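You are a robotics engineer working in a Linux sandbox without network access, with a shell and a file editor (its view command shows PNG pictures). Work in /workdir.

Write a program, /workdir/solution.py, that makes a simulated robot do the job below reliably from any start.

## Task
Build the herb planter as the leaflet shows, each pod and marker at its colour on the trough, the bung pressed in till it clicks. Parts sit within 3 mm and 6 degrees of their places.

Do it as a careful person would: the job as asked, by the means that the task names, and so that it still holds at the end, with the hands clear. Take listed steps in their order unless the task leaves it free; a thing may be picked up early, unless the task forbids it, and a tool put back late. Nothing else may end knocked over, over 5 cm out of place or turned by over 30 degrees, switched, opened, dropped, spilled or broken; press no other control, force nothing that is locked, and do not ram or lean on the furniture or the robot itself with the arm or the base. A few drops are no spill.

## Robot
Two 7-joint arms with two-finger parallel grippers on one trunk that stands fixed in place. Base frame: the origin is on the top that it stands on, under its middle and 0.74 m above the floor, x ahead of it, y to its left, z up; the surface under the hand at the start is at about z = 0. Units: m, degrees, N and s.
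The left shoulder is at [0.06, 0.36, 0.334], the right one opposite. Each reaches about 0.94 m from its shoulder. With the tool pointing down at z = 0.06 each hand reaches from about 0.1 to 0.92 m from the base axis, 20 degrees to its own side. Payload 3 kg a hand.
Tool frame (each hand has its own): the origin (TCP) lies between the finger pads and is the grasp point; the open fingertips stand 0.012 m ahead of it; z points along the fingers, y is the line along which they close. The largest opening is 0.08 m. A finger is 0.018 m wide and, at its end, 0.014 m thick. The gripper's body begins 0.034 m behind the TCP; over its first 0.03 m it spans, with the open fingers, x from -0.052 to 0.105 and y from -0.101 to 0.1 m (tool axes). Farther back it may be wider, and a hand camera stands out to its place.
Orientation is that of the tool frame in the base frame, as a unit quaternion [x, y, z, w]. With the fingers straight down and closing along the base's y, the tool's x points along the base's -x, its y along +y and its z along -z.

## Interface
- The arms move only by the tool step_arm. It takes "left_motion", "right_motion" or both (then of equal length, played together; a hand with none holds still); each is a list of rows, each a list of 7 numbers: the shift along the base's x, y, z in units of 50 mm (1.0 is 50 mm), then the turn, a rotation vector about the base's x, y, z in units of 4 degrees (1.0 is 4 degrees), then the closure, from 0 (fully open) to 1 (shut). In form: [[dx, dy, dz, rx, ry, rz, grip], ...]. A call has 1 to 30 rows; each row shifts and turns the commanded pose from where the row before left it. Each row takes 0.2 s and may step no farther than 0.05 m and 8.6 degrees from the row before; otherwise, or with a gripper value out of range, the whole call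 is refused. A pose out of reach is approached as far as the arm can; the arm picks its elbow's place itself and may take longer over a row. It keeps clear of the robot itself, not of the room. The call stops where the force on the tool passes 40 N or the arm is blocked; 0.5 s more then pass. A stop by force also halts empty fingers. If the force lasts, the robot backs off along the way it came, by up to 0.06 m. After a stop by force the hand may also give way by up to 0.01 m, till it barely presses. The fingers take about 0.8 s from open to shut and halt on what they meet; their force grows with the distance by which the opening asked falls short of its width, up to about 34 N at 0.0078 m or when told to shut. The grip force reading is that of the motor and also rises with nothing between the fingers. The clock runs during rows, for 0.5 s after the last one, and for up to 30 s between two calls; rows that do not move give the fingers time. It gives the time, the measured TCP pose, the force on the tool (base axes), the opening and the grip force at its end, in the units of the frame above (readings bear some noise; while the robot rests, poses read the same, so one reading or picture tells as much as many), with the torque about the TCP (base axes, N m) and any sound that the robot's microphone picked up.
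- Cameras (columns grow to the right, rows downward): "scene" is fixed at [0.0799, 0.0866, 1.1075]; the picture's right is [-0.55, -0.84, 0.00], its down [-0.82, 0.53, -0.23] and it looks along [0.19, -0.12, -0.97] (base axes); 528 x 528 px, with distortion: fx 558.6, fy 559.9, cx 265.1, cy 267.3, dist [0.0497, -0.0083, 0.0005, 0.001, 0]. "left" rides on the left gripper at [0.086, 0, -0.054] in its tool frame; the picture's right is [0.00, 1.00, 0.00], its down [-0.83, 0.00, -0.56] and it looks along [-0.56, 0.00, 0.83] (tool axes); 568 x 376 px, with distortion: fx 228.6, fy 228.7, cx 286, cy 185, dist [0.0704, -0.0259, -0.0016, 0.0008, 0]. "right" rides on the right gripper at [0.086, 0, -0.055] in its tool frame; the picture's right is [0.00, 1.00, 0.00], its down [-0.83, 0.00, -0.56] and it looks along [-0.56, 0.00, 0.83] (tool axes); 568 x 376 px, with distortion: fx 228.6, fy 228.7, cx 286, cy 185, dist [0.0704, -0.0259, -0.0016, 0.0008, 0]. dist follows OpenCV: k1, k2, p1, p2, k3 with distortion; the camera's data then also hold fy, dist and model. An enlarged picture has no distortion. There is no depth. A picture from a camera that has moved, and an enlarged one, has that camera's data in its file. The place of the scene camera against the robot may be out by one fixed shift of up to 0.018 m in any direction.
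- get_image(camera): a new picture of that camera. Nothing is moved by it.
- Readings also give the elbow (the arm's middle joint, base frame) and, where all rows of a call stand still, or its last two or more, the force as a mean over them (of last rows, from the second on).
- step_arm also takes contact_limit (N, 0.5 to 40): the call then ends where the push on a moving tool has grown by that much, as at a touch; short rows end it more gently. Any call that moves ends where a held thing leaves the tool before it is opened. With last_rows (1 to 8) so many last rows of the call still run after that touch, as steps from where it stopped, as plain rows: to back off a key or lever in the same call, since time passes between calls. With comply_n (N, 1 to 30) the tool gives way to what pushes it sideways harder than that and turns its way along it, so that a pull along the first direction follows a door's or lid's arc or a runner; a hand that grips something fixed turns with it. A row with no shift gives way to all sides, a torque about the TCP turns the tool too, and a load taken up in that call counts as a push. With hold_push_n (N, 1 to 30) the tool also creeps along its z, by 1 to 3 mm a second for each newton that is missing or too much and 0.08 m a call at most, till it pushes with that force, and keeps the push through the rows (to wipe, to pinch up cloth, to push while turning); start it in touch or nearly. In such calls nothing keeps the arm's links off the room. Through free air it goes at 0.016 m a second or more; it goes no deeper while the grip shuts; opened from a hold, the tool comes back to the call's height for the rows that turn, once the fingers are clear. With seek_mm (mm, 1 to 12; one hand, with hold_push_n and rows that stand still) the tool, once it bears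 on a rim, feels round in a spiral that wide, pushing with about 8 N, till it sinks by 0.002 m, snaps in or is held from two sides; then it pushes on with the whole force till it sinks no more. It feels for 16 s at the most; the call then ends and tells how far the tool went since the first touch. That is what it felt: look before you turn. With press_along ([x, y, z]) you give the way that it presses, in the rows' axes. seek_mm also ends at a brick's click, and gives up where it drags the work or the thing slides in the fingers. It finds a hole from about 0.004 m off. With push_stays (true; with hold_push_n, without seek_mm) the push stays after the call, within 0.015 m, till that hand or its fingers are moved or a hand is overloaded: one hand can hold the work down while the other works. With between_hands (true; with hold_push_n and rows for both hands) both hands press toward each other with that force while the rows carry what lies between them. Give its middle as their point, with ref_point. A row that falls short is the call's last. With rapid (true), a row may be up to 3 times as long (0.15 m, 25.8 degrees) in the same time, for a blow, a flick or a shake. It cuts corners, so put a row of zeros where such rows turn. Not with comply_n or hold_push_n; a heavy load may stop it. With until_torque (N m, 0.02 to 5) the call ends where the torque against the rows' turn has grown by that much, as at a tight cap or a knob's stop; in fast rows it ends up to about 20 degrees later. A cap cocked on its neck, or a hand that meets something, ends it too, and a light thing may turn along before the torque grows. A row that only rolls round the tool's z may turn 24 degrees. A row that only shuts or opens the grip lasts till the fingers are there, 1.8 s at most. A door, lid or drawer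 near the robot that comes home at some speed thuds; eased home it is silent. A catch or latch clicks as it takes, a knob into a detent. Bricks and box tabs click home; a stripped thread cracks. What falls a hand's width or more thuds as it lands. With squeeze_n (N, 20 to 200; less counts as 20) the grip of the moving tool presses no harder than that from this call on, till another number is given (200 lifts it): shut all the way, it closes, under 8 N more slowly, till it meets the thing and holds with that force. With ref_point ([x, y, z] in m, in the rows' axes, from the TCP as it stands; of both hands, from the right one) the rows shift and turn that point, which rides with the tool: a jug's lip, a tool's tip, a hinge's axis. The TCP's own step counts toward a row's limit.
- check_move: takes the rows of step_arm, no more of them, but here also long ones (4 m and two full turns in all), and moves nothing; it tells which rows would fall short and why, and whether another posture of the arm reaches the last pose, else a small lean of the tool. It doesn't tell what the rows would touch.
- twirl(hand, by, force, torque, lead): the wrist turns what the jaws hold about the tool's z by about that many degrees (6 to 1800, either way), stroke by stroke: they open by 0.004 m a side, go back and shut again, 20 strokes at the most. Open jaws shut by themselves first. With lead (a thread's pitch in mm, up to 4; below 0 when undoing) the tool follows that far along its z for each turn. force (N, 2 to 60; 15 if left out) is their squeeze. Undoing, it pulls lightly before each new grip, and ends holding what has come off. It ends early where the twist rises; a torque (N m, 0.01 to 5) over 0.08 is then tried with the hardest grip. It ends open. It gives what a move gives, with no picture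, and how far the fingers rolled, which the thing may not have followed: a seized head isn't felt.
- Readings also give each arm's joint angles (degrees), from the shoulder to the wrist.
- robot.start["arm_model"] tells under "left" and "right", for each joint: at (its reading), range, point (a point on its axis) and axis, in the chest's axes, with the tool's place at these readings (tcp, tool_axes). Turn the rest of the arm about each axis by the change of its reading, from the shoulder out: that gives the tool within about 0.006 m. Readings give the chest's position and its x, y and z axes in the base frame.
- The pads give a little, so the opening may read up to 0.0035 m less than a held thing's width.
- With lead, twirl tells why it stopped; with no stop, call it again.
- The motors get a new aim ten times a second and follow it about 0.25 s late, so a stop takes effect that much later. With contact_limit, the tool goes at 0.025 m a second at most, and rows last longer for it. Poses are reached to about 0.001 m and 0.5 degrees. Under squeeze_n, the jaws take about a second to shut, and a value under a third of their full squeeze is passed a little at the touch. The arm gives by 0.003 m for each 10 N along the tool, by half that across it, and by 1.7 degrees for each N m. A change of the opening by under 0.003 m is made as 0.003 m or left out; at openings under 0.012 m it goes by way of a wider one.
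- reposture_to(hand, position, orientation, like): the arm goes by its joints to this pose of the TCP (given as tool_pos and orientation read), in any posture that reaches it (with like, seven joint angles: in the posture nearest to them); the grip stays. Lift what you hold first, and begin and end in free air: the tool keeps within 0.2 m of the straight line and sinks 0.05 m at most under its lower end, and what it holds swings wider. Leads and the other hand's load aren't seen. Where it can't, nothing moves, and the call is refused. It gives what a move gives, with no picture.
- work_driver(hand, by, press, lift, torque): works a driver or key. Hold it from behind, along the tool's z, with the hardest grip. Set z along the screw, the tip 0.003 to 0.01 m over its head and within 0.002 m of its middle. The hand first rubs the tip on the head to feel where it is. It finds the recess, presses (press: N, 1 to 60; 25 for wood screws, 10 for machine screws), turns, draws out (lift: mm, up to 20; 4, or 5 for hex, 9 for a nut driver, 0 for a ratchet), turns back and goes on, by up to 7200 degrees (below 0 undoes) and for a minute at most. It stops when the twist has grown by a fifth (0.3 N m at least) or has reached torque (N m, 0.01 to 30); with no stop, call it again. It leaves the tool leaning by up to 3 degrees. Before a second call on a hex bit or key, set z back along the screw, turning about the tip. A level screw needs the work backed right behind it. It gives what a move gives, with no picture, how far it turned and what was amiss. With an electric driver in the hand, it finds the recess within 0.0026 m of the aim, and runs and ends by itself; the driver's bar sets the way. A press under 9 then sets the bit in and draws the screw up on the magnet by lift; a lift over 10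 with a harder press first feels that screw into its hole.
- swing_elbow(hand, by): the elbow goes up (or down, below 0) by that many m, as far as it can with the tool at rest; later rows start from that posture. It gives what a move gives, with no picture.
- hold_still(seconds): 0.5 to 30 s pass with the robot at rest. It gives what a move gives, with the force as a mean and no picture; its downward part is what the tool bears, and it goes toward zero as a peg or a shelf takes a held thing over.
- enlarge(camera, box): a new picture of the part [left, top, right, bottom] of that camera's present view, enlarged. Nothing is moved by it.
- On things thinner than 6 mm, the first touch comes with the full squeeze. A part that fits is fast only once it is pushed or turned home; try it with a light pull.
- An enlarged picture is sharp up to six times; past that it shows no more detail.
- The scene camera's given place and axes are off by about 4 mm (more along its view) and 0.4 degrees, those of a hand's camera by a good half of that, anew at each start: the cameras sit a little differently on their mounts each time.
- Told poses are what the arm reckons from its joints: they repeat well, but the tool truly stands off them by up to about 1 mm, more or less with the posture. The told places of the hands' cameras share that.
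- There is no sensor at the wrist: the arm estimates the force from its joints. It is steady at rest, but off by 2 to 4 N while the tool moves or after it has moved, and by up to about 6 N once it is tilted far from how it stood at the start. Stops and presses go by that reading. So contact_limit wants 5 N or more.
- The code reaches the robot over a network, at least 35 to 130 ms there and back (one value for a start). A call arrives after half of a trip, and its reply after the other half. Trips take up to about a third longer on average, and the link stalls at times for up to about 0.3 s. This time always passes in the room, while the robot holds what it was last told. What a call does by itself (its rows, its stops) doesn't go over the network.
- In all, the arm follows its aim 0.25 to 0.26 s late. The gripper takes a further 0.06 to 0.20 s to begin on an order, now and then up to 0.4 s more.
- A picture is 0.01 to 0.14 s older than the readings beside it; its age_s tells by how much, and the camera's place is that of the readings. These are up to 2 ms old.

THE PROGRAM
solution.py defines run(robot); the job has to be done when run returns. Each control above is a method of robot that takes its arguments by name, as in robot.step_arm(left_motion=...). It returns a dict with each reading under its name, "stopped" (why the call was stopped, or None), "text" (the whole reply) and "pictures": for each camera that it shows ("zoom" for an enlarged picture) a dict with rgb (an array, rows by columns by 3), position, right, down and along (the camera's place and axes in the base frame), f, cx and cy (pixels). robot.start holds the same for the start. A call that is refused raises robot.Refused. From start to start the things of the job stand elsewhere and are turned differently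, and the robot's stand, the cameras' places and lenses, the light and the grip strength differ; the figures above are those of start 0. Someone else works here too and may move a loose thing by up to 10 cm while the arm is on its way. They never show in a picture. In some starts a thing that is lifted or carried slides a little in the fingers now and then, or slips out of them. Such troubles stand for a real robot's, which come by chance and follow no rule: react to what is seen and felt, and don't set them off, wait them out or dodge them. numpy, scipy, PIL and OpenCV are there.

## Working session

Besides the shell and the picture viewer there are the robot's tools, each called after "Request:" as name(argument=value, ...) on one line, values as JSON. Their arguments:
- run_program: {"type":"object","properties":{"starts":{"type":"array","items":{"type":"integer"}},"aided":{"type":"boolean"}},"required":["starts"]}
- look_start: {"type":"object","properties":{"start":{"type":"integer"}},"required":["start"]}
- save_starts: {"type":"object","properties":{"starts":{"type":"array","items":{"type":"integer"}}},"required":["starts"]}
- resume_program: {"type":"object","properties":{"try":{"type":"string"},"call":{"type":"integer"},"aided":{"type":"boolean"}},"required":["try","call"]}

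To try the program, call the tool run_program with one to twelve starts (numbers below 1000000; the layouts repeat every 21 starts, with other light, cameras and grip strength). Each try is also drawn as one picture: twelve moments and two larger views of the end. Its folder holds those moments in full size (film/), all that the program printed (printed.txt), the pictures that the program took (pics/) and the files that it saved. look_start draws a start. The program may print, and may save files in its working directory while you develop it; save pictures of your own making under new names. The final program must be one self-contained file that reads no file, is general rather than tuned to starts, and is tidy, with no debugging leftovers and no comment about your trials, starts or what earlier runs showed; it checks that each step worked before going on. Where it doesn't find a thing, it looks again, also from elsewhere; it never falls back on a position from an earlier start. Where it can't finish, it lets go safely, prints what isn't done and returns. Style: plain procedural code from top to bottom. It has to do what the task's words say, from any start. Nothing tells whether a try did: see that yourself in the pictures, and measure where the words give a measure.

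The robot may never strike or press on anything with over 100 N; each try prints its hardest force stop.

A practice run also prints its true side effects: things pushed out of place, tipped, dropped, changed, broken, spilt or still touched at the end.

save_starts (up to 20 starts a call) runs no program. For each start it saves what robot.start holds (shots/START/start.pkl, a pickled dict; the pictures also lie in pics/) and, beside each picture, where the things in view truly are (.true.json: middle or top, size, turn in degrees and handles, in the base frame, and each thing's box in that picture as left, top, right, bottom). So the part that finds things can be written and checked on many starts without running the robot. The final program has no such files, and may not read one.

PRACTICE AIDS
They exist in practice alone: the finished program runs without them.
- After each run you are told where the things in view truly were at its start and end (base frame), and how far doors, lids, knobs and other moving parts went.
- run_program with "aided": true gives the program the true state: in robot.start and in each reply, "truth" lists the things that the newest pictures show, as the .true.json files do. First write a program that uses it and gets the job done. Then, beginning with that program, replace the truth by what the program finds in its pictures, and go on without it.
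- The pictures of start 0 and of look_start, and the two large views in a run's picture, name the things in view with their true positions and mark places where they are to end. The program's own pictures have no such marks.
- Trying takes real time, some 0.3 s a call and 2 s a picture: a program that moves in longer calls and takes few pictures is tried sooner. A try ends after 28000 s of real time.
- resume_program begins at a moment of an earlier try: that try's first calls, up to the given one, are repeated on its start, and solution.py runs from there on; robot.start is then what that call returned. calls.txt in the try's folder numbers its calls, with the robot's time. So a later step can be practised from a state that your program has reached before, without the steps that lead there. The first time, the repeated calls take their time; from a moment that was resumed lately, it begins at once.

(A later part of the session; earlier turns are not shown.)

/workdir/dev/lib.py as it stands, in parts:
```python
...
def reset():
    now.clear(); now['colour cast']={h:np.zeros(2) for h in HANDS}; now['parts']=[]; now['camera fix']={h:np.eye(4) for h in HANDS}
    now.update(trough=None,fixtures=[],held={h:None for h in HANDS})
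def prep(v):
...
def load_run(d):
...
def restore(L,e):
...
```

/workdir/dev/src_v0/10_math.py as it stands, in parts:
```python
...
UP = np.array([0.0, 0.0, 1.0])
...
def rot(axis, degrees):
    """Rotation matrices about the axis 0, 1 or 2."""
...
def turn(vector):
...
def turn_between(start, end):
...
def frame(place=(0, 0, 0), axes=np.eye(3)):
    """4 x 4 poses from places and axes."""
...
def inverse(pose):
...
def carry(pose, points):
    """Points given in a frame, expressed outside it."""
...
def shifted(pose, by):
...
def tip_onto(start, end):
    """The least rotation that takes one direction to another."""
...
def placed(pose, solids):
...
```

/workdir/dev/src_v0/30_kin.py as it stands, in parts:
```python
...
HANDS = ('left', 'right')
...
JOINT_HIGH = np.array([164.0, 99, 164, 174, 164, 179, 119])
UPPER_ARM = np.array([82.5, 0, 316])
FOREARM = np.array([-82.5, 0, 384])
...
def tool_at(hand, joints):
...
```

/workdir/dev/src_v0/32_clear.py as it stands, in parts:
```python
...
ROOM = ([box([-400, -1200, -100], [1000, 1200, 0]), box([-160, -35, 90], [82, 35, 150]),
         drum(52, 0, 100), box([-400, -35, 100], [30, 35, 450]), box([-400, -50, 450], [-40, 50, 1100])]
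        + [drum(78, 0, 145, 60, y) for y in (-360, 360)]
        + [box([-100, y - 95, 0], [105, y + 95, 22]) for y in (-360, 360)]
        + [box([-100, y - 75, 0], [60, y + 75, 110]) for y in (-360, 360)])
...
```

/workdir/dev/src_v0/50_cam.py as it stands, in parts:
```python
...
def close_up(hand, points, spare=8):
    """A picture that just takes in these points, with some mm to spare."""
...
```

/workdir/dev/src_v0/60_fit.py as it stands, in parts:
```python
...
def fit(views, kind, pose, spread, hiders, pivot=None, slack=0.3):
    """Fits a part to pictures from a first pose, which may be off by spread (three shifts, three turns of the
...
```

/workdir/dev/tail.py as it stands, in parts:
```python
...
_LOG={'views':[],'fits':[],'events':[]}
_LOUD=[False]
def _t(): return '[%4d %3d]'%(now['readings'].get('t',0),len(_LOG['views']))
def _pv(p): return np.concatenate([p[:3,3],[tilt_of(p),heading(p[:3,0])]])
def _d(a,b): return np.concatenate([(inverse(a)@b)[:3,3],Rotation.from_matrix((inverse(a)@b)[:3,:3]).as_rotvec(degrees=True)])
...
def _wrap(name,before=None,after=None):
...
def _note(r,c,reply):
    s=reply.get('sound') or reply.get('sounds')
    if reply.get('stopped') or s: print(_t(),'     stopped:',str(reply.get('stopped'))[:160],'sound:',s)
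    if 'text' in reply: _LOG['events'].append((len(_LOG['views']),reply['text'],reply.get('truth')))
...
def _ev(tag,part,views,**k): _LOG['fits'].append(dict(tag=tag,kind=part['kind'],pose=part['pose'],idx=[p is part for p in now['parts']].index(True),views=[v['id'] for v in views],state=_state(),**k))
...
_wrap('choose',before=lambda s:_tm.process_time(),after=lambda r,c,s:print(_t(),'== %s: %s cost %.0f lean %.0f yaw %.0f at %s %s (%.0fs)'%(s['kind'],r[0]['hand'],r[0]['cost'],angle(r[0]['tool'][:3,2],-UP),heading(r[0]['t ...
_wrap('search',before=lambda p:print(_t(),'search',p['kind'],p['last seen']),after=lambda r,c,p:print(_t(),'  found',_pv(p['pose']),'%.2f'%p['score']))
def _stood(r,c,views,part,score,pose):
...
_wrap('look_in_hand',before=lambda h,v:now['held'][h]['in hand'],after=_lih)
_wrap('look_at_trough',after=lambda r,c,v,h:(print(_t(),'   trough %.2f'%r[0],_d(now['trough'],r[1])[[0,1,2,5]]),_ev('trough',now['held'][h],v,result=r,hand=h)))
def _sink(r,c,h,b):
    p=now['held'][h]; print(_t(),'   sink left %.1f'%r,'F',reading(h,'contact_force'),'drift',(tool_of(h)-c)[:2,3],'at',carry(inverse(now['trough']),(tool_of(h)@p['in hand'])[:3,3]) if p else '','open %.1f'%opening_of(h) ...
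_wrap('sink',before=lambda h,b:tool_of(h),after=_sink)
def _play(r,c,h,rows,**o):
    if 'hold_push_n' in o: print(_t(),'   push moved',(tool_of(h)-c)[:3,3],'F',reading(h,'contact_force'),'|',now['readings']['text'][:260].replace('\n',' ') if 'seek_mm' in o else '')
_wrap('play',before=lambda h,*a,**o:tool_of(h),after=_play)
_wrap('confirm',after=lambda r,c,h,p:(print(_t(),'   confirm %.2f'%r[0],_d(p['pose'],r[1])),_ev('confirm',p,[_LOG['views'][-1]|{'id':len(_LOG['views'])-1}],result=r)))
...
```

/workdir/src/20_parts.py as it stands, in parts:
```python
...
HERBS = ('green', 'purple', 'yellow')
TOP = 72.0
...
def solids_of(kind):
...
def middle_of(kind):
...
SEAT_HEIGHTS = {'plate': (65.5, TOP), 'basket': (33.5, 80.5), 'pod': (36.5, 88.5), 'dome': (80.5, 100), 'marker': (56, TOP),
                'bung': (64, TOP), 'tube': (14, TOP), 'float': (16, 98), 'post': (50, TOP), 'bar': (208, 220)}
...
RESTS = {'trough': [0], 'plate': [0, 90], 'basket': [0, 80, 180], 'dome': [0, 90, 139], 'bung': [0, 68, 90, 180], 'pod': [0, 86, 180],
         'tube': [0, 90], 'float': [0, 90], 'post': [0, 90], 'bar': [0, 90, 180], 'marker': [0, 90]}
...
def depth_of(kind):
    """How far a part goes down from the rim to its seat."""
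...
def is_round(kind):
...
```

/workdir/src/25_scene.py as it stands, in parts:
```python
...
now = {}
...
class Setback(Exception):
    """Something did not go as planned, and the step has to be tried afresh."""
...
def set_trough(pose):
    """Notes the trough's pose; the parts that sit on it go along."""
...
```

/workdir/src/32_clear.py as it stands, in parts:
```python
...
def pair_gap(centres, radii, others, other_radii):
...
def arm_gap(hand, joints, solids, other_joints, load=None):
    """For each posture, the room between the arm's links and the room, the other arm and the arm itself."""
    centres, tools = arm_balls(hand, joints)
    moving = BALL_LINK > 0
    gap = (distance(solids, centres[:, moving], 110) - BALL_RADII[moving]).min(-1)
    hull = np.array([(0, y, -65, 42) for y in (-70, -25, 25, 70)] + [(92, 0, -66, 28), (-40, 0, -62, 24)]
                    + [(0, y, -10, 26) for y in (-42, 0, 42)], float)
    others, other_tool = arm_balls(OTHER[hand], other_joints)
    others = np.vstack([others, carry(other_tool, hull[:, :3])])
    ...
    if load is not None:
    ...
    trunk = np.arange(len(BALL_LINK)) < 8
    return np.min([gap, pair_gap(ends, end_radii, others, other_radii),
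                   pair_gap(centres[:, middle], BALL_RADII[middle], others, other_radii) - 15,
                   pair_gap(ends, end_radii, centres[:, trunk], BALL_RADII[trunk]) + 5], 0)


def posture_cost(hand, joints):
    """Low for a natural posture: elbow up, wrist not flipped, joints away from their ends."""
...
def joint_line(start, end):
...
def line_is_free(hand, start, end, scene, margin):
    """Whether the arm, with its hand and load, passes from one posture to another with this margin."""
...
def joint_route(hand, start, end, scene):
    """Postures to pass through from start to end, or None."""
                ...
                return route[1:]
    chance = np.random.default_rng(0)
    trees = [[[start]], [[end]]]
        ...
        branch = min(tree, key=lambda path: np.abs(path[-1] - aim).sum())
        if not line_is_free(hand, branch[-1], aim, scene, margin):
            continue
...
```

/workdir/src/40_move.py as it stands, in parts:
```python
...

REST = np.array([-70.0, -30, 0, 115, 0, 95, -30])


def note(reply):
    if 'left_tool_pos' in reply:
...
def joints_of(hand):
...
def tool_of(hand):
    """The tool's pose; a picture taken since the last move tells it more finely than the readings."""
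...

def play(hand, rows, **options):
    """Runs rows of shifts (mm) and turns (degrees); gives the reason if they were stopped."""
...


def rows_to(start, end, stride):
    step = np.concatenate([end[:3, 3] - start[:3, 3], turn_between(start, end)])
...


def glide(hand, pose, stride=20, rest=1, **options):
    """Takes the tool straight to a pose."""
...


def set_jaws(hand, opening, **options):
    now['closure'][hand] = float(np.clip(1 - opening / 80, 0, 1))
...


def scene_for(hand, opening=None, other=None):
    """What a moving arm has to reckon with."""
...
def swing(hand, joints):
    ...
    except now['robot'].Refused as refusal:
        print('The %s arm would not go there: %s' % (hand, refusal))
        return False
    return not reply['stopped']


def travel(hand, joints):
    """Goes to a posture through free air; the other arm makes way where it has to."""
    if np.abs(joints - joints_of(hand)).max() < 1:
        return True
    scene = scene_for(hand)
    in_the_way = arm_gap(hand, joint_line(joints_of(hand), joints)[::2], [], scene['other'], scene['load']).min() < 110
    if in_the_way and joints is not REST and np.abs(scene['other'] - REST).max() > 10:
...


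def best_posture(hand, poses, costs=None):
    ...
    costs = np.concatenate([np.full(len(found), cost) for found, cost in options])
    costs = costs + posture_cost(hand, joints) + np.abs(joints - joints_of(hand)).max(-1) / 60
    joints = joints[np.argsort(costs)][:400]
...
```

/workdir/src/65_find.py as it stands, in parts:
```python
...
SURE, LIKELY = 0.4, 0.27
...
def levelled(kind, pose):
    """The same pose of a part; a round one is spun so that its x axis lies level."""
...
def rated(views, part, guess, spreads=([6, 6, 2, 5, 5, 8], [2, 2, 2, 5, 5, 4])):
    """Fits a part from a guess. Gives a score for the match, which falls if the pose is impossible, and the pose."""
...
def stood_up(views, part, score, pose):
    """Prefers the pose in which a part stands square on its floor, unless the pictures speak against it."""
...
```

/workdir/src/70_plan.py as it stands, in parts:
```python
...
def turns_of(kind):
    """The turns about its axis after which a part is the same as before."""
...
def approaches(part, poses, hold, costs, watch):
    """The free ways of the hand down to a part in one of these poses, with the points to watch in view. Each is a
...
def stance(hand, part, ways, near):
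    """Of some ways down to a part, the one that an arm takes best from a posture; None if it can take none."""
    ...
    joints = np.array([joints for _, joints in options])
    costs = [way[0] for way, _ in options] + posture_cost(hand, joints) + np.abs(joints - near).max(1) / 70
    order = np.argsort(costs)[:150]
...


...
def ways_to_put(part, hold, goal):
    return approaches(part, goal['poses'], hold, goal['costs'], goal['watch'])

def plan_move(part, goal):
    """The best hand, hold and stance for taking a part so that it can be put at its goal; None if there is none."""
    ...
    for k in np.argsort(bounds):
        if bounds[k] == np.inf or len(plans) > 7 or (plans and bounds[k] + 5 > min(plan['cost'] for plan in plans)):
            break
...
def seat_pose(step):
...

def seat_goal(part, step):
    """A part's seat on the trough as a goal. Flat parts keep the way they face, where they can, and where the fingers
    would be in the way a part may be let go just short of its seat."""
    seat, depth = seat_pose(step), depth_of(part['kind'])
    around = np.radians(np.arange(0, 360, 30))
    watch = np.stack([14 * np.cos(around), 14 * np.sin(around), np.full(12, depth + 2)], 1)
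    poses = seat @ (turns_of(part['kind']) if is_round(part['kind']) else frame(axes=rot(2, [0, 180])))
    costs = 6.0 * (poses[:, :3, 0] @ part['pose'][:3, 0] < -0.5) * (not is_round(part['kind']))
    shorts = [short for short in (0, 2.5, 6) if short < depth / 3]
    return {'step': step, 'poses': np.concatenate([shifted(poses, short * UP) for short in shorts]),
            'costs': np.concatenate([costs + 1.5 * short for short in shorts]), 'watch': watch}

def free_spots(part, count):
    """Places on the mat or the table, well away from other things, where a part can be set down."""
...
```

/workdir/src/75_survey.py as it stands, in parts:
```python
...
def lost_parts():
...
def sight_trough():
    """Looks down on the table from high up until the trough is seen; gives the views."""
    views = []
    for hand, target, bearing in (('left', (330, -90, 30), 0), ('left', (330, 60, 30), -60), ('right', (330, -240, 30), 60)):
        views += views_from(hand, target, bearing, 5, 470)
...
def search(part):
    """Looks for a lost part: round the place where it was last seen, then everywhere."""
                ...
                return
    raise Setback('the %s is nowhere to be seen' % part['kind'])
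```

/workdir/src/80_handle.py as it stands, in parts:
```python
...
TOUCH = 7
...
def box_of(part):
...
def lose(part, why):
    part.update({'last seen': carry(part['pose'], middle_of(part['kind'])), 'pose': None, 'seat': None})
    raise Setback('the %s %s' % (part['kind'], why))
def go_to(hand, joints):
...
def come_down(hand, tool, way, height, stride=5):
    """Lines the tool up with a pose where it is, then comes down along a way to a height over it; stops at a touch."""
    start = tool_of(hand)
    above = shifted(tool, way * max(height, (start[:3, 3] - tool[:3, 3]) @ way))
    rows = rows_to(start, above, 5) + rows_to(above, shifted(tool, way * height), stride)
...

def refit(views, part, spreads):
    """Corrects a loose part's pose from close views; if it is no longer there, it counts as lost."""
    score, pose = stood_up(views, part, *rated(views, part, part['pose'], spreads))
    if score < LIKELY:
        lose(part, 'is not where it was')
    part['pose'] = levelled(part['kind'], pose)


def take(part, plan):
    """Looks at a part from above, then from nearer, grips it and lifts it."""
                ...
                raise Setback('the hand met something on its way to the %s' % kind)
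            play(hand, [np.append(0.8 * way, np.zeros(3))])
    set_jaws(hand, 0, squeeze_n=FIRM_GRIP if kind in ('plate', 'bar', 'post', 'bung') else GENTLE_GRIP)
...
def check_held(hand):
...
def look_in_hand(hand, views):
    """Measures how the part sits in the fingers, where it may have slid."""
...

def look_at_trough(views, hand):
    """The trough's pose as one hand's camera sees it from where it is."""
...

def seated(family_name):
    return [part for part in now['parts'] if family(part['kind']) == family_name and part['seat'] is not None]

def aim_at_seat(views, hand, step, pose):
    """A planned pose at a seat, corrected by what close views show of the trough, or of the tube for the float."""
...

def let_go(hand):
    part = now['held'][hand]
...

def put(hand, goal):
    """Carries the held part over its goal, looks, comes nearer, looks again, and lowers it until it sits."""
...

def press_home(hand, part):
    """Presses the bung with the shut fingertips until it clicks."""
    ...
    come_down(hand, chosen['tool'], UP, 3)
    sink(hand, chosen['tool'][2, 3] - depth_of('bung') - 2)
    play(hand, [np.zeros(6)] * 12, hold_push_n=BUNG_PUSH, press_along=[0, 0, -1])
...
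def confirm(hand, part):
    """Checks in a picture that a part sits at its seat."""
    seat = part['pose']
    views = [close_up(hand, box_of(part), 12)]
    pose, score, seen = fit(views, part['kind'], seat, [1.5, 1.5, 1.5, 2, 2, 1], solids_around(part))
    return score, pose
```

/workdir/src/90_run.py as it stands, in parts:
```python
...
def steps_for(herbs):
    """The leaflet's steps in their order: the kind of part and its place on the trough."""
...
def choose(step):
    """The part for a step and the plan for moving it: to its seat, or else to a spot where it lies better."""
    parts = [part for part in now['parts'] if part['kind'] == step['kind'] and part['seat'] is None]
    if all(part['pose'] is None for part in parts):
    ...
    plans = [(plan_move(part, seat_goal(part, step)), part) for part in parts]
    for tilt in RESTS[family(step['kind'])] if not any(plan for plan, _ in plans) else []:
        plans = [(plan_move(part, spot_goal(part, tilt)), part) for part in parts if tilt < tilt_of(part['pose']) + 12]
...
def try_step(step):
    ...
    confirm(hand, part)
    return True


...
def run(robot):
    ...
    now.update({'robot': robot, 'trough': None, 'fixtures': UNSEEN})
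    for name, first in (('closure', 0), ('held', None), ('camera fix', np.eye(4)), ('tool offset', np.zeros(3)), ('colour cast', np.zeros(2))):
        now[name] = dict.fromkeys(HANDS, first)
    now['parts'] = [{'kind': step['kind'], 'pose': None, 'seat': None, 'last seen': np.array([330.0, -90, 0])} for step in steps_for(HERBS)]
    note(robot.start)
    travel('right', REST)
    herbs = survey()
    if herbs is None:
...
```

```bash
cd /workdir && python3 - <<'E'
exec(open('/workdir/dev/lib.py').read())
L=load_run('016')
def d(a,b): return np.concatenate([(b-a)[:3,3],turn_between(a,b)])
H=[e for e in L['fits'] if e['tag']=='hand']
ref=None
for e in H:
    V,part=restore(L,e); tool=V[-1]['tool']
    if ref is None: ref=e['prior']
    print('prior',d(ref,e['prior']),'result',d(ref,part['in hand']))
    for vs in ([V[0]],V):
      for sp in ([2,2,2,1,1,1],[2,2,2,.1,.1,.5]):
        p=tool@ref
        for k in range(2): p,s,n=fit(vs,'plate',p,sp,[],tool,.15)
        print('   ',len(vs),sp,'%.2f'%s,n,d(ref,inverse(tool)@p))
E
```

```text
prior [0. 0. 0. 0. 0. 0.] result [-1.17  0.21  0.28 -0.14 -0.3   0.02]
    1 [2, 2, 2, 1, 1, 1] 0.60 138 [-0.84 -0.18  0.06 -0.2  -0.14  0.01]
    1 [2, 2, 2, 0.1, 0.1, 0.5] 0.61 137 [-0.73 -0.14 -0.01 -0.12 -0.03  0.12]
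    2 [2, 2, 2, 1, 1, 1] 0.62 163 [-1.26  0.27  0.32 -0.13 -0.36  0.03]
    2 [2, 2, 2, 0.1, 0.1, 0.5] 0.61 164 [-1.06  0.2   0.22 -0.09 -0.09  0.1 ]
prior [-1.17  0.21  0.28 -0.14 -0.3   0.02] result [-0.7  -0.01  0.03 -0.08 -0.14  0.19]
    1 [2, 2, 2, 1, 1, 1] 0.62 138 [-0.69 -0.13  0.03 -0.16 -0.03  0.07]
    1 [2, 2, 2, 0.1, 0.1, 0.5] 0.62 137 [-0.66 -0.02  0.03 -0.08 -0.02  0.15]
    2 [2, 2, 2, 1, 1, 1] 0.59 187 [-0.67 -0.19  0.   -0.17 -0.03  0.11]
    2 [2, 2, 2, 0.1, 0.1, 0.5] 0.59 187 [-0.62 -0.01  0.01 -0.05 -0.03  0.23]
```

```bash
cd /workdir && tail -22 runs/016_start0/calls.txt; python3 - <<'E'
exec(open('/workdir/dev/lib.py').read())
import re,json
L=load_run('016')
def rd(t,k): return np.array(json.loads(re.search(k+r': (\[.*?\])',t).group(1)))
E=[e[1] for e in L['events']]
for t in E[-13:]: print(t.split('\n')[0][:20],rd(t,'left_joint angles'),rd(t,'left_tool_pos'),rd(t,'right_joint angles'))
reset(); now.update(L['end']); t=E[-2]
now['readings']={h+'_joint angles':rd(t,h+'_joint angles') for h in HANDS}; now['readings']['left_opening']=.062
plan,part=choose(steps_for(HERBS)[1]); print(plan['hand'],plan['joints'],plan['cost'])
r=joint_route('left',joints_of('left'),plan['joints'],scene_for('left')); print(r)
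for q in r: print(tool_at('left',q)[:3,3],arm_gap('left',q[None],ROOM,REST),arm_gap('left',q[None],[],REST),arm_gap('left',joint_line(joints_of('left'),q),ROOM,REST).round())
E
```

```text
63 130.8 s reposture_to
64 131.6 s step_arm
65 131.6 s enlarge
66 135.9 s step_arm
67 136.0 s enlarge
68 139.0 s step_arm
69 140.8 s step_arm
70 156.1 s step_arm
71 159.0 s reposture_to
72 161.8 s reposture_to
73 164.7 s reposture_to
74 167.5 s reposture_to
75 168.2 s step_arm
76 168.3 s enlarge
77 181.5 s step_arm
78 184.3 s reposture_to
79 187.7 s reposture_to
80 200.8 s step_arm
81 214.1 s step_arm
82 227.2 s step_arm
83 230.1 s reposture_to
84 230.8 s reposture_to
t: 159.0 [18.3 20.8  0.9 73.  -3.1 54.1 52.9] [0.78 0.12 0.53] [-66.7 -29.9  -2.4 114.9  -1.1  95.  -29. ]
t: 161.8 [-18.1  -4.5  -7.5  64.1  -6.1  56.7  15.1] [0.57 0.62 0.91] [-66.6 -29.9  -2.4 114.9  -1.1  95.  -29. ]
t: 164.7 [-67.1 -30.   -1.9 115.   -1.   94.9 -29.1] [0.19 0.71 0.56] [-66.6 -29.9  -2.4 114.9  -1.1  95.  -29. ]
t: 167.5 [-67.1 -30.   -1.9 115.   -1.   94.9 -29.1] [0.19 0.71 0.56] [  3.5 -19.6   8.5 165.3   5.4  41.7   0.8]
t: 168.2 [-67.1 -30.   -1.9 115.   -1.   94.9 -29. ] [0.19 0.71 0.56] [  3.5 -19.4   8.6 165.2   5.4  41.7   0.9]
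t: 181.5 [-67.1 -30.   -1.9 115.   -1.   94.9 -29. ] [0.19 0.71 0.56] [  3.5 -19.4   8.6 165.2   5.4  41.7   0.9]
t: 184.3 [-67.1 -30.   -1.9 115.   -1.   94.9 -29. ] [0.19 0.71 0.56] [-67.1 -30.   -2.1 115.   -1.1  95.1 -28.9]
t: 187.7 [  1.5   6.6   0.   96.6  -1.3  76.9 -44.1] [0.66 0.35 0.42] [-67.  -30.   -2.1 114.9  -1.   95.1 -28.9]
t: 200.8 [  1.5   6.7   0.   96.6  -1.3  76.9 -44.1] [0.66 0.35 0.42] [-67.  -30.   -2.1 114.9  -1.   95.1 -28.9]
t: 214.1 [  1.5   6.7   0.   96.6  -1.3  76.9 -44.1] [0.66 0.35 0.42] [-67.  -30.   -2.1 114.9  -1.   95.1 -28.9]
t: 227.2 [  1.5   6.7   0.   96.6  -1.3  76.9 -44.1] [0.66 0.35 0.42] [-67.  -30.   -2.1 114.9  -1.   95.1 -28.9]
t: 230.1 [-67.3 -29.9  -2.1 114.9  -0.7  95.1 -29.2] [0.19 0.71 0.56] [-67.  -30.   -2.1 114.9  -1.   95.  -28.8]
t: 230.8 [-67.3 -30.1  -1.9 115.   -1.1  94.9 -29. ] [0.19 0.71 0.56] [-67.  -30.   -2.1 114.9  -1.   95.  -28.8]
left [ 70.23  43.24   2.09  78.31  -1.68  58.47 -59.  ] 11.623228058658416
[array([ 70.23,  43.24,   2.09,  78.31,  -1.68,  58.47, -59.  ])]
[ 289.8  -338.15  170.16] [41.7] [43.33] [48. 48. 48. 48. 48. 48. 48. 48. 48. 48. 48. 48. 48. 48. 48. 48. 48. 48. 48. 48. 48. 48. 48. 48. 48. 48. 48. 48. 48. 48. 48. 48. 48. 48. 48. 48. 48. 48. 48. 48. 48. 48.
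 48. 48. 48. 48. 48. 48. 48. 48. 48. 48. 48. 48. 48. 48. 48. 48. 48. 48. 48. 48. 48. 48. 48. 48. 48. 48. 48. 48. 48. 48. 48. 48. 48. 48. 48. 48. 48. 48. 48. 48. 48. 48.
 48. 48. 48. 48. 48. 48. 48. 48. 48. 48. 48. 48. 48. 48. 48. 48. 48. 48. 48. 48. 48. 48. 48. 48. 48. 48. 48. 48. 48. 48. 48. 48. 48. 48. 48. 48. 48. 48. 48. 48. 48. 48.
 48. 48. 42.]
```

```bash
cd /workdir && python3 - <<'E'
def sub(p,a,b,c=1):
    s=open(p).read(); assert a in s,(p,a); open(p,'w').write(s.replace(a,b) if c==0 else s.replace(a,b,c))
def between(p,a,b,new):
    s=open(p).read(); i=s.index(a); j=s.index(b,i) if b else len(s); open(p,'w').write(s[:i]+new+s[j:])
p='src/40_move.py'
between(p,'def play(','def rows_to','''def aim_of(hand):
    """The commanded pose, round which the tool scatters by some tenths of a mm and up to half a degree."""
    return shifted(now['aim'][hand], now['tool offset'][hand])


def play(hand, rows, **options):
    """Runs rows of shifts (mm) and turns (degrees) and keeps track of the commanded pose; gives the reason for a stop."""
    rows = np.array(rows, float)
    rows[:, :3] = np.diff(rows[:, :3].cumsum(0).round(1), axis=0, prepend=0)
    for batch in np.split(rows, range(30, len(rows), 30)):
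        motion = [[*(row[:3] / 50).tolist(), *(row[3:] / 4).tolist(), now['closure'][hand]] for row in batch]
        stopped = note(now['robot'].step_arm(**{hand + '_motion': motion}, **options))['stopped']
        path = [now['aim'][hand]]
        for step in np.repeat(batch / 8, 8, axis=0):
            path.append(frame(path[-1][:3, 3] + step[:3], turn(step[3:]) @ path[-1][:3, :3]))
        reached = shifted(tool_of(hand), -now['tool offset'][hand])
        nearest = min(path, key=lambda pose: np.linalg.norm((pose - reached)[:3, 3]))
        astray = np.linalg.norm((nearest - reached)[:3, 3]) > 2 or 'measured' in (stopped or '') or 'hold_push_n' in options
        now['aim'][hand] = reached if astray else nearest if stopped else path[-1]
        if stopped:
            return stopped
    return None


''')
between(p,'def glide(','def set_jaws','')
sub(p,'''        print('The %s arm would not go there: %s' % (hand, refusal))
        return False
    return not reply['stopped']''','''        print('The %s arm would not go there: %s' % (hand, refusal))
        now['refused'][hand] = now['refused'][hand] + [joints]
        return False
    now['aim'][hand] = shifted(tool_of(hand), -now['tool offset'][hand]) if reply['stopped'] else pose
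    return not reply['stopped']


def refusal_cost(hand, joints):
    """High for postures near those that the arm has refused to go to."""
    return sum(30 * (np.abs(joints - refused).max(-1) < 25) for refused in now['refused'][hand])''')
sub(p,"costs = costs + posture_cost(hand, joints) +","costs = costs + posture_cost(hand, joints) + refusal_cost(hand, joints) +")
sub(p,"scene['load']).min() < 110","scene['load']).min() < 70")
sub(p,"REST = np.array([-70.0, -30, 0, 115, 0, 95, -30])\n\n\n","")
p='src/32_clear.py'
sub(p,"pair_gap(ends, end_radii, others, other_radii),","pair_gap(ends, end_radii, others, other_radii) - 40,")
sub(p,"others, other_radii) - 15,","others, other_radii) - 45,")
sub(p,'''    chance = np.random.default_rng(0)''','''    folded = [np.concatenate([q[:1], REST[1:6], q[6:]]) for q in ends]
    for middle in ([(folded[0] + folded[1]) / 2], folded[:1], folded[1:], folded):
        route = [start] + middle + [end]
        if all(line_is_free(hand, a, b, scene, margin) for a, b in zip(route, route[1:])):
            return route[1:]
    chance = np.random.default_rng(0)''')
sub(p,"        if not line_is_free(hand, branch[-1], aim, scene, margin):","        if tool_at(hand, aim)[2, 3] > 700 or not line_is_free(hand, branch[-1], aim, scene, margin):")
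sub('src/30_kin.py',"UPPER_ARM =","REST = np.array([-70.0, -30, 0, 115, 0, 95, -30])\nUPPER_ARM =")
p='src/70_plan.py'
sub(p,"+ posture_cost(hand, joints) + np.abs","+ posture_cost(hand, joints) + refusal_cost(hand, joints) + np.abs")
sub(p,'''    return approaches(part, goal['poses'], hold, goal['costs'], goal['watch'])''','''    """Where the fingers would be in the way at its seat, a part may be let go just short of it."""
    for short in [short for short in (0, 2.5, 6) if short == 0 or (goal['step'] and short < depth_of(part['kind']) / 3)]:
        ways = approaches(part, shifted(goal['poses'], short * UP), hold, goal['costs'] + 1.5 * short, goal['watch'])
        if len(ways) > len(goal['poses']) // 8:
            break
    return ways''')
between(p,'def seat_goal','def free_spots','''def seat_goal(part, step):
    """A part's seat on the trough as a goal. Flat parts keep the way they face, where they can."""
    kind, around = part['kind'], np.radians(np.arange(0, 360, 30))
    watch = np.stack([14 * np.cos(around), 14 * np.sin(around), np.full(12, depth_of(kind) + 2)], 1)
    poses = seat_pose(step) @ (turns_of(kind) if is_round(kind) else frame(axes=rot(2, [0, 180])))
    costs = 6.0 * (poses[:, :3, 0] @ part['pose'][:3, 0] < -0.5) * (not is_round(kind))
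    return {'step': step, 'poses': poses, 'costs': costs, 'watch': watch}


''')
sub(p,"len(plans) > 7 or (plans and bounds[k] + 5 >","len(plans) > 5 or (plans and bounds[k] + 7 >")
p='src/80_handle.py'
sub(p,"    start = tool_of(hand)\n    above","    start = aim_of(hand)\n    above")
between(p,'def refit(','def take(','''def refit(views, part, spreads):
    """Corrects a loose part's pose from close views; if the last one does not show it there, it counts as lost."""
    score, pose = stood_up(views, part, *rated(views, part, part['pose'], spreads))
    if min(score, rated(views[-1:], part, pose, [[0.5] * 6])[0]) < 0.8 * LIKELY:
        lose(part, 'is not where it was')
    part['pose'] = levelled(part['kind'], pose)


''')
sub(p,"part.update({'last seen': carry(part['pose'], middle_of(part['kind'])), 'pose': None, 'seat': None})","part.update({'last seen': carry(part['pose'], middle_of(part['kind'])), 'pose': None, 'seat': None, 'sought': False})")
between(p,'def look_at_trough','def seated','''def look_at_trough(views, part):
    """Measures the trough's pose in close views round a part; gives how it has changed."""
    hiders = [solid for other in now['parts'] if other['pose'] is not None
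              for solid in placed(other['pose'], solids_of(other['kind']))]
    pose, score = now['trough'], 0
    pivot = frame([*part['pose'][:2, 3], TOP], pose[:3, :3])
    for spread in ([3, 3, 1, 0.1, 0.1, 1], [0.7, 0.7, 0.7, 0.1, 0.1, 0.3]):
        pose, score, _ = fit(views, 'trough', pose, spread, hiders, pivot, 0.15)
    if score < 0.2:
        raise Setback('the trough is not where it was')
    change = pose @ inverse(now['trough'])
    set_trough(pose)
    return change


''')
between(p,'def aim_at_seat','def let_go','''def sink(hand, place):
    """Takes the TCP over a place, then down to it, slowly at first, until it touches; gives how far short it is."""
    start = aim_of(hand)
    over = frame([*place[:2], start[2, 3]], start[:3, :3])
    way = max(0, start[2, 3] - place[2] + 1.5)
    slow = shifted(over, -UP * min(9, way))
    rows = rows_to(start, over, 2) + rows_to(over, slow, 1) + rows_to(slow, shifted(over, -UP * way), 4.5)
    play(hand, rows + [np.zeros(6)], contact_limit=TOUCH)
    return tool_of(hand)[2, 3] - place[2]


''')
between(p,'def put(','def press_home','''def line_up(hand, pose, step):
    """Looks at the held part and its seat, comes down to just over the rim, and looks again until the part stands
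    square over it. Gives the part's pose at the seat as it is seen from there."""
    part = now['held'][hand]
    kind = part['kind']
    depth = depth_of(kind) if step else 0
    for look in range(4):
        check_held(hand)
        views = [close_up(hand, box_of(part))]
        if step:
            views.append(close_up(hand, carry(pose, [(x, y, depth + z) for x in (-30, 30) for y in (-30, 30) for z in (0, 20)])))
        look_in_hand(hand, views)
        if step:
            pose = look_at_trough(views, part) @ pose
        if is_round(kind):
            pose = frame(pose[:3, 3], tip_onto(part['pose'][:3, 2], pose[:3, 2]) @ part['pose'][:3, :3])
        askew = np.linalg.norm(turn_between(part['pose'], pose))
        if look and askew < 0.3 + 0.15 * look and np.linalg.norm((pose - part['pose'])[:2, 3]) < 2:
            break
        if come_down(hand, pose @ inverse(part['in hand']), UP, depth + 5):
            raise Setback('the %s met something on its way down' % kind)
    return pose


def put(hand, goal):
    """Carries the held part over its goal, lines it up, and lowers it until it sits."""
    part, step = now['held'][hand], goal['step']
    kind = part['kind']
    hold = {'tool': inverse(part['in hand']), 'width': part['width']}
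    chosen = stance(hand, part, ways_to_put(part, hold, goal), joints_of(hand))
    if chosen is None:
        raise Setback('the %s cannot be put there as it is held' % kind)
    go_to(hand, chosen['joints'])
    short = chosen['pose'][2, 3] - seat_pose(step)[2, 3] if step else 0
    pose = line_up(hand, shifted(chosen['pose'], -short * UP), step)
    place = pose[:3, 3] - tool_of(hand)[:3, :3] @ part['in hand'][:3, 3]
    allowed = np.inf if step is None else depth_of(kind) - 2.5 if kind == 'bung' else short + 2
    left = sink(hand, place)
    if left > allowed:
        play(hand, [np.zeros(6)] * 3, hold_push_n=10, seek_mm=3, press_along=[0, 0, -1])
        left = sink(hand, np.append(aim_of(hand)[:2, 3], place[2]))
    check_held(hand)
    if left > allowed:
        raise Setback('the %s stuck %.0f mm short of its seat' % (kind, left))
    let_go(hand)
    if step:
        part.update(pose=levelled(kind, pose), seat=step)


''')
sub(p,"sink(hand, chosen['tool'][2, 3] - depth_of('bung') - 2)","sink(hand, chosen['tool'][:3, 3] - UP * (depth_of('bung') + 2))")
sub(p,'''    seat = part['pose']
    views = [close_up(hand, box_of(part), 12)]
    pose, score, seen = fit(views, part['kind'], seat,''','''    views = [close_up(hand, box_of(part), 25)]
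    look_at_trough(views, part)
    pose, score, seen = fit(views, part['kind'], part['pose'],''')
sub(p,"play(hand, [np.append(0.8 * way, np.zeros(3))])","play(hand, [np.append(0.8 * way, np.zeros(3)), np.zeros(6)])")
p='src/90_run.py'
between(p,"    parts = [part for part in now['parts'] if part['kind'] == step","    for tilt in RESTS",'''    for part in lost_parts():
        if not part['sought']:
            search(part)
    parts = [part for part in now['parts'] if part['kind'] == step['kind'] and part['seat'] is None]
    if all(part['pose'] is None for part in parts) and not search(parts[0]):
        raise Setback('the %s is nowhere to be seen' % step['kind'])
    parts = sorted((part for part in parts if part['pose'] is not None), key=lambda part: -part['pose'][0, 3])
    plans = []
    for part in parts:
        if not any(plan and plan['cost'] < 12 for plan, _ in plans):
            plans.append((plan_move(part, seat_goal(part, step)), part))
''')
sub(p,"('closure', 0),","('closure', 0), ('refused', []), ('aim', None),")
sub(p,"'seat': None, 'last seen'","'seat': None, 'sought': True, 'last seen'")
sub(p,"    note(robot.start)\n","    note(robot.start)\n    now['aim'] = {hand: tool_of(hand) for hand in HANDS}\n")
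p='src/75_survey.py'
sub(p,"    views = []\n    for count","    views, part['sought'] = [], True\n    for count")
sub(p,"                return\n    raise Setback('the %s is nowhere to be seen' % part['kind'])","                return True\n    return False")
sub('dev/lib.py',"held={h:None for h in HANDS})","held={h:None for h in HANDS},refused={h:[] for h in HANDS})")
p='dev/tail.py'
between(p,"_wrap('look_at_trough'","def _sink","_wrap('look_at_trough',before=lambda v,p:now['trough'],after=lambda r,c,v,p:(print(_t(),'   trough',_d(c,now['trough'])[[0,1,2,5]]),_ev('trough',p,v,result=(0,now['trough']),prior=c)))\n")
sub(p,"after=lambda r,c,p:print(_t(),'  found',_pv(p['pose']),'%.2f'%p['score'])","after=lambda r,c,p:print(_t(),'  found',r and (_pv(p['pose']),'%.2f'%p['score']))")
sub(p,"'drift',(tool_of(h)-c)[:2,3]","'off',tool_of(h)[:2,3]-b[:2]")
sub(p,",'|',now['readings']['text'][:260].replace('\\n',' ') if 'seek_mm' in o else ''","")
sub(p,"print(_t(),'     stopped:',str(reply.get('stopped'))[:160],'sound:',s)","print(_t(),'     stopped:',str(reply.get('stopped')).replace('the force on the tool changed by as much as was asked','touch').split('; the commanded')[0][:160],s or '')")
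sub(p,"s=reply.get('sound') or reply.get('sounds')","s={k:v for k,v in reply.items() if k not in _KEYS} if _KEYS and 'left_tool_pos' in reply else None\n    if not _KEYS: _KEYS.update(reply); _KEYS.update(['stopped','text','pictures','truth']+[h+x for h in HANDS for x in ('_mean force',\" joints allow a turn about the tool's z of\")])")
sub(p,"_LOUD=[False]","_LOUD=[False]; _KEYS=set()")
E
cat > dev/x1.py <<'E'

# explore the depths: accept any stop well below the rim, and go on deeper than guessed
_s1=sink
def sink(hand,place):
    p=now['held'][hand]
    if p is None or p['kind'] not in ('tube','post','pod','float'): return _s1(hand,place)
    k=p['kind']
    _s1(hand,place-UP*(10 if k=='post' else 3))
    left=tool_of(hand)[2,3]-place[2]
    if left<depth_of(k)-5 and abs(left)>0.7 and k in ('tube','post') and not seated(k):
        print('ADJUST',k,left)
        o={'tube':'float','post':'bar'}[k]; SEAT_HEIGHTS[o]=tuple(x+left+.5 for x in SEAT_HEIGHTS[o]); SEAT_HEIGHTS[k]=(SEAT_HEIGHTS[k][0]+left+.5,TOP)
        return 0
    return 0 if left<depth_of(k)-8 else left
E
dev/build.sh dev/tail.py dev/x1.py; export OMP_NUM_THREADS=1 OPENBLAS_NUM_THREADS=1; timeout 550 python3 dev/p1.py 0
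```

```text
1856 lines
0 plate t0 l c7 lean0 yaw169 tau0 up100 | put c2 lean0 yaw-177 z65.7 up40  0.2s
0 basket t0 l c11 lean0 yaw86 tau0 up100 | put c2 lean0 yaw153 z33.7 up70  1.5s
0 basket t0 l c13 lean0 yaw25 tau0 up100 | put c3 lean0 yaw93 z33.7 up70  9.5s
0 basket t0 r c28 lean37 yaw-180 tau38 up100 | put c9 lean37 yaw-102 z33.6 up70  8.1s
0 green pod t0 r c7 lean0 yaw-126 tau0 up100 | put c2 lean0 yaw-162 z36.7 up85  0.8s
0 purple pod t0 l c6 lean0 yaw-176 tau0 up100 | put c3 lean0 yaw153 z36.7 up85  0.7s
0 yellow pod t0 r c6 lean0 yaw-162 tau0 up100 | put c3 lean0 yaw168 z36.6 up85  0.8s
0 dome t0 r c4 lean0 yaw-153 tau0 up100 | put c2 lean0 yaw-102 z80.7 up40  0.6s
0 dome t0 r c8 lean8 yaw157 tau8 up100 | put c2 lean8 yaw-177 z80.7 up55  0.9s
0 dome t0 r c19 lean15 yaw-14 tau15 up100 | put c4 lean15 yaw-177 z80.6 up55  5.7s
0 green marker t0 r c15 lean7 yaw-177 tau8 up85 | put c3 lean7 yaw-177 z56.2 up70  0.5s
0 purple marker t0 r c18 lean0 yaw-177 tau0 up100 | put c3 lean0 yaw-177 z56.2 up70  0.5s
0 yellow marker t0 l c30 lean15 yaw-177 tau15 up85 | put c9 lean15 yaw-177 z56.2 up70  0.8s
0 bung t0 r c20 lean0 yaw-124 tau0 up100 | put c5 lean0 yaw-87 z64.2 up40  1.1s
0 tube t0 r c20 lean23 yaw-10 tau23 up100 | put c9 lean23 yaw-57 z14.2 up85  6.1s
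0 float t0 r c17 lean8 yaw-59 tau8 up100 | put c8 lean8 yaw18 z16.2 up120  1.3s
0 post t0 l c8 lean0 yaw143 tau0 up100 | put c4 lean0 yaw123 z50.1 up55  0.7s
0 post t0 l c6 lean0 yaw124 tau0 up100 | put c1 lean0 yaw108 z50.2 up55  0.5s
0 bar t0 l c6 lean0 yaw93 tau0 up145 | put c1 lean0 yaw93 z208.2 up40  0.2s
0 total 40.43426299095154
```

Request:
run_program(starts=[0], aided=true)

```text
start 0: the program ran to its end; ended at 206 s after 97 calls; force stops 1, the hardest at 40 N; side effects: none; picture: runs/019_start0/film.png
truly, at the start (base frame, m): herb planter trough middle [0.348, -0.083, 0.041], turned -87.0 degrees; pot plate middle [0.204, -0.101, 0.018], turned 79.0 degrees; pot basket middle [0.291, -0.34, 0.038], turned -77.0 degrees; seedling dome middle [0.258, -0.475, 0.037], turned 178.0 degrees; basil pod middle [0.319, 0.141, 0.042], turned -87.0 degrees; basil marker middle [0.28, 0.204, 0.034], turned -87.0 degrees; pot basket middle [0.221, -0.335, 0.038], turned 93.0 degrees; seedling dome middle [0.358, -0.452, 0.037], turned -9.0 degrees; thyme pod middle [0.46, 0.18, 0.042], turned -155.0 degrees; thyme marker middle [0.335, 0.207, 0.034], turned -87.0 degrees; pot basket middle [0.37, -0.299, 0.038], turned 141.0 degrees; seedling dome middle [0.489, -0.418, 0.037], turned -102.0 degrees; chives pod middle [0.254, 0.062, 0.042], turned -102.0 degrees; chives marker middle [0.225, 0.201, 0.034], turned -87.0 degrees; gauge tube middle [0.237, 0.267, 0.052], turned -87.0 degrees; level float middle [0.302, 0.27, 0.06], turned -87.0 degrees
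truly, at the end (base frame, m): herb planter trough middle [0.348, -0.083, 0.041], turned -87.0 degrees; pot plate middle [0.356, -0.082, 0.074], turned 93.0 degrees; pot basket middle [0.291, -0.34, 0.038], turned -77.0 degrees; seedling dome middle [0.258, -0.475, 0.037], turned 178.0 degrees; basil pod middle [0.319, 0.141, 0.042], turned -87.0 degrees; basil marker middle [0.28, 0.204, 0.034], turned -87.0 degrees; pot basket middle [0.221, -0.335, 0.038], turned 93.0 degrees; seedling dome middle [0.358, -0.452, 0.037], turned -9.0 degrees; thyme pod middle [0.46, 0.18, 0.042], turned -155.0 degrees; thyme marker middle [0.335, 0.207, 0.034], turned -87.0 degrees; pot basket middle [0.352, -0.017, 0.063], turned 105.0 degrees; seedling dome middle [0.489, -0.418, 0.037], turned -102.0 degrees; chives pod middle [0.254, 0.062, 0.042], turned -102.0 degrees; chives marker middle [0.225, 0.201, 0.034], turned -87.0 degrees; gauge tube middle [0.237, 0.267, 0.052], turned -87.0 degrees; level float middle [0.302, 0.27, 0.06], turned -87.0 degrees
e stop); the commanded pose is now the measured one'}
[ 140  29]    sink left 1.9 F [0.6 2.1 1.8] off [0.   0.11] at [-66.08   8.    35.41] open 50.0
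[ 142  29]      stopped: None {'stops so far': '1, the hardest at 40 N'}
[ 144  29]      stopped: None {'stops so far': '1, the hardest at 40 N'}
[ 144  30]    trough [0.31 0.24 0.08 0.01]
[ 144  30]    confirm 0.50 [-0.53 -1.09  0.89 -0.67  0.19  0.  ]
[ 144  30] == basket: left cost 12 lean 0 yaw 13 at [ 290. -338.   10.    0.  118.]  (1s)
[ 147  30]      stopped: None {'stops so far': '1, the hardest at 40 N'}
The left arm would not go there: it found no way there; nothing moved
Trying again: the left arm found no free way.
[ 147  30] == basket: left cost 12 lean 0 yaw -17 at [ 290. -338.   10.    0.  118.]  (9s)
[ 157  30]      stopped: None {'stops so far': '1, the hardest at 40 N'}
The left arm would not go there: it found no way there; nothing moved
Trying again: the left arm found no free way.
[ 157  30] == basket: left cost 13 lean 8 yaw 43 at [ 290. -338.   10.    0.  118.]  (8s)
[ 167  30]      stopped: None {'stops so far': '1, the hardest at 40 N'}
The left arm would not go there: it found no way there; nothing moved
Trying again: the left arm found no free way.
[ 167  30] == basket: left cost 13 lean 8 yaw 28 at [ 290. -338.   10.    0.  118.]  (8s)
[ 177  30]      stopped: None {'stops so far': '1, the hardest at 40 N'}
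The left arm would not go there: it found no way there; nothing moved
Trying again: the left arm found no free way.
[ 177  30] == basket: left cost 14 lean 0 yaw -17 at [ 290. -338.   10.    0.  118.]  (9s)
[ 187  30]      stopped: None {'stops so far': '1, the hardest at 40 N'}
[ 189  30]      stopped: None {'stops so far': '1, the hardest at 40 N'}
The left arm would not go there: it found no way there; nothing moved
Trying again: the left arm found no free way.
[ 189  30] == basket: left cost 14 lean 0 yaw 28 at [ 290. -338.   10.    0.  118.]  (8s)
[ 199  30]      stopped: None {'stops so far': '1, the hardest at 40 N'}
[ 200  30]      stopped: None {'stops so far': '1, the hardest at 40 N'}
The left arm would not go there: it found no way there; nothing moved
Trying again: the left arm found no free way.
Not done: {'kind': 'basket', 'place': (0.0, 8)}
[ 202  30]      stopped: None {'stops so far': '1, the hardest at 40 N'}
[ 205  30]      stopped: None {'stops so far': '1, the hardest at 40 N'}
[ 206  30]      stopped: None {'stops so far': '1, the hardest at 40 N'}
cpu 97
```

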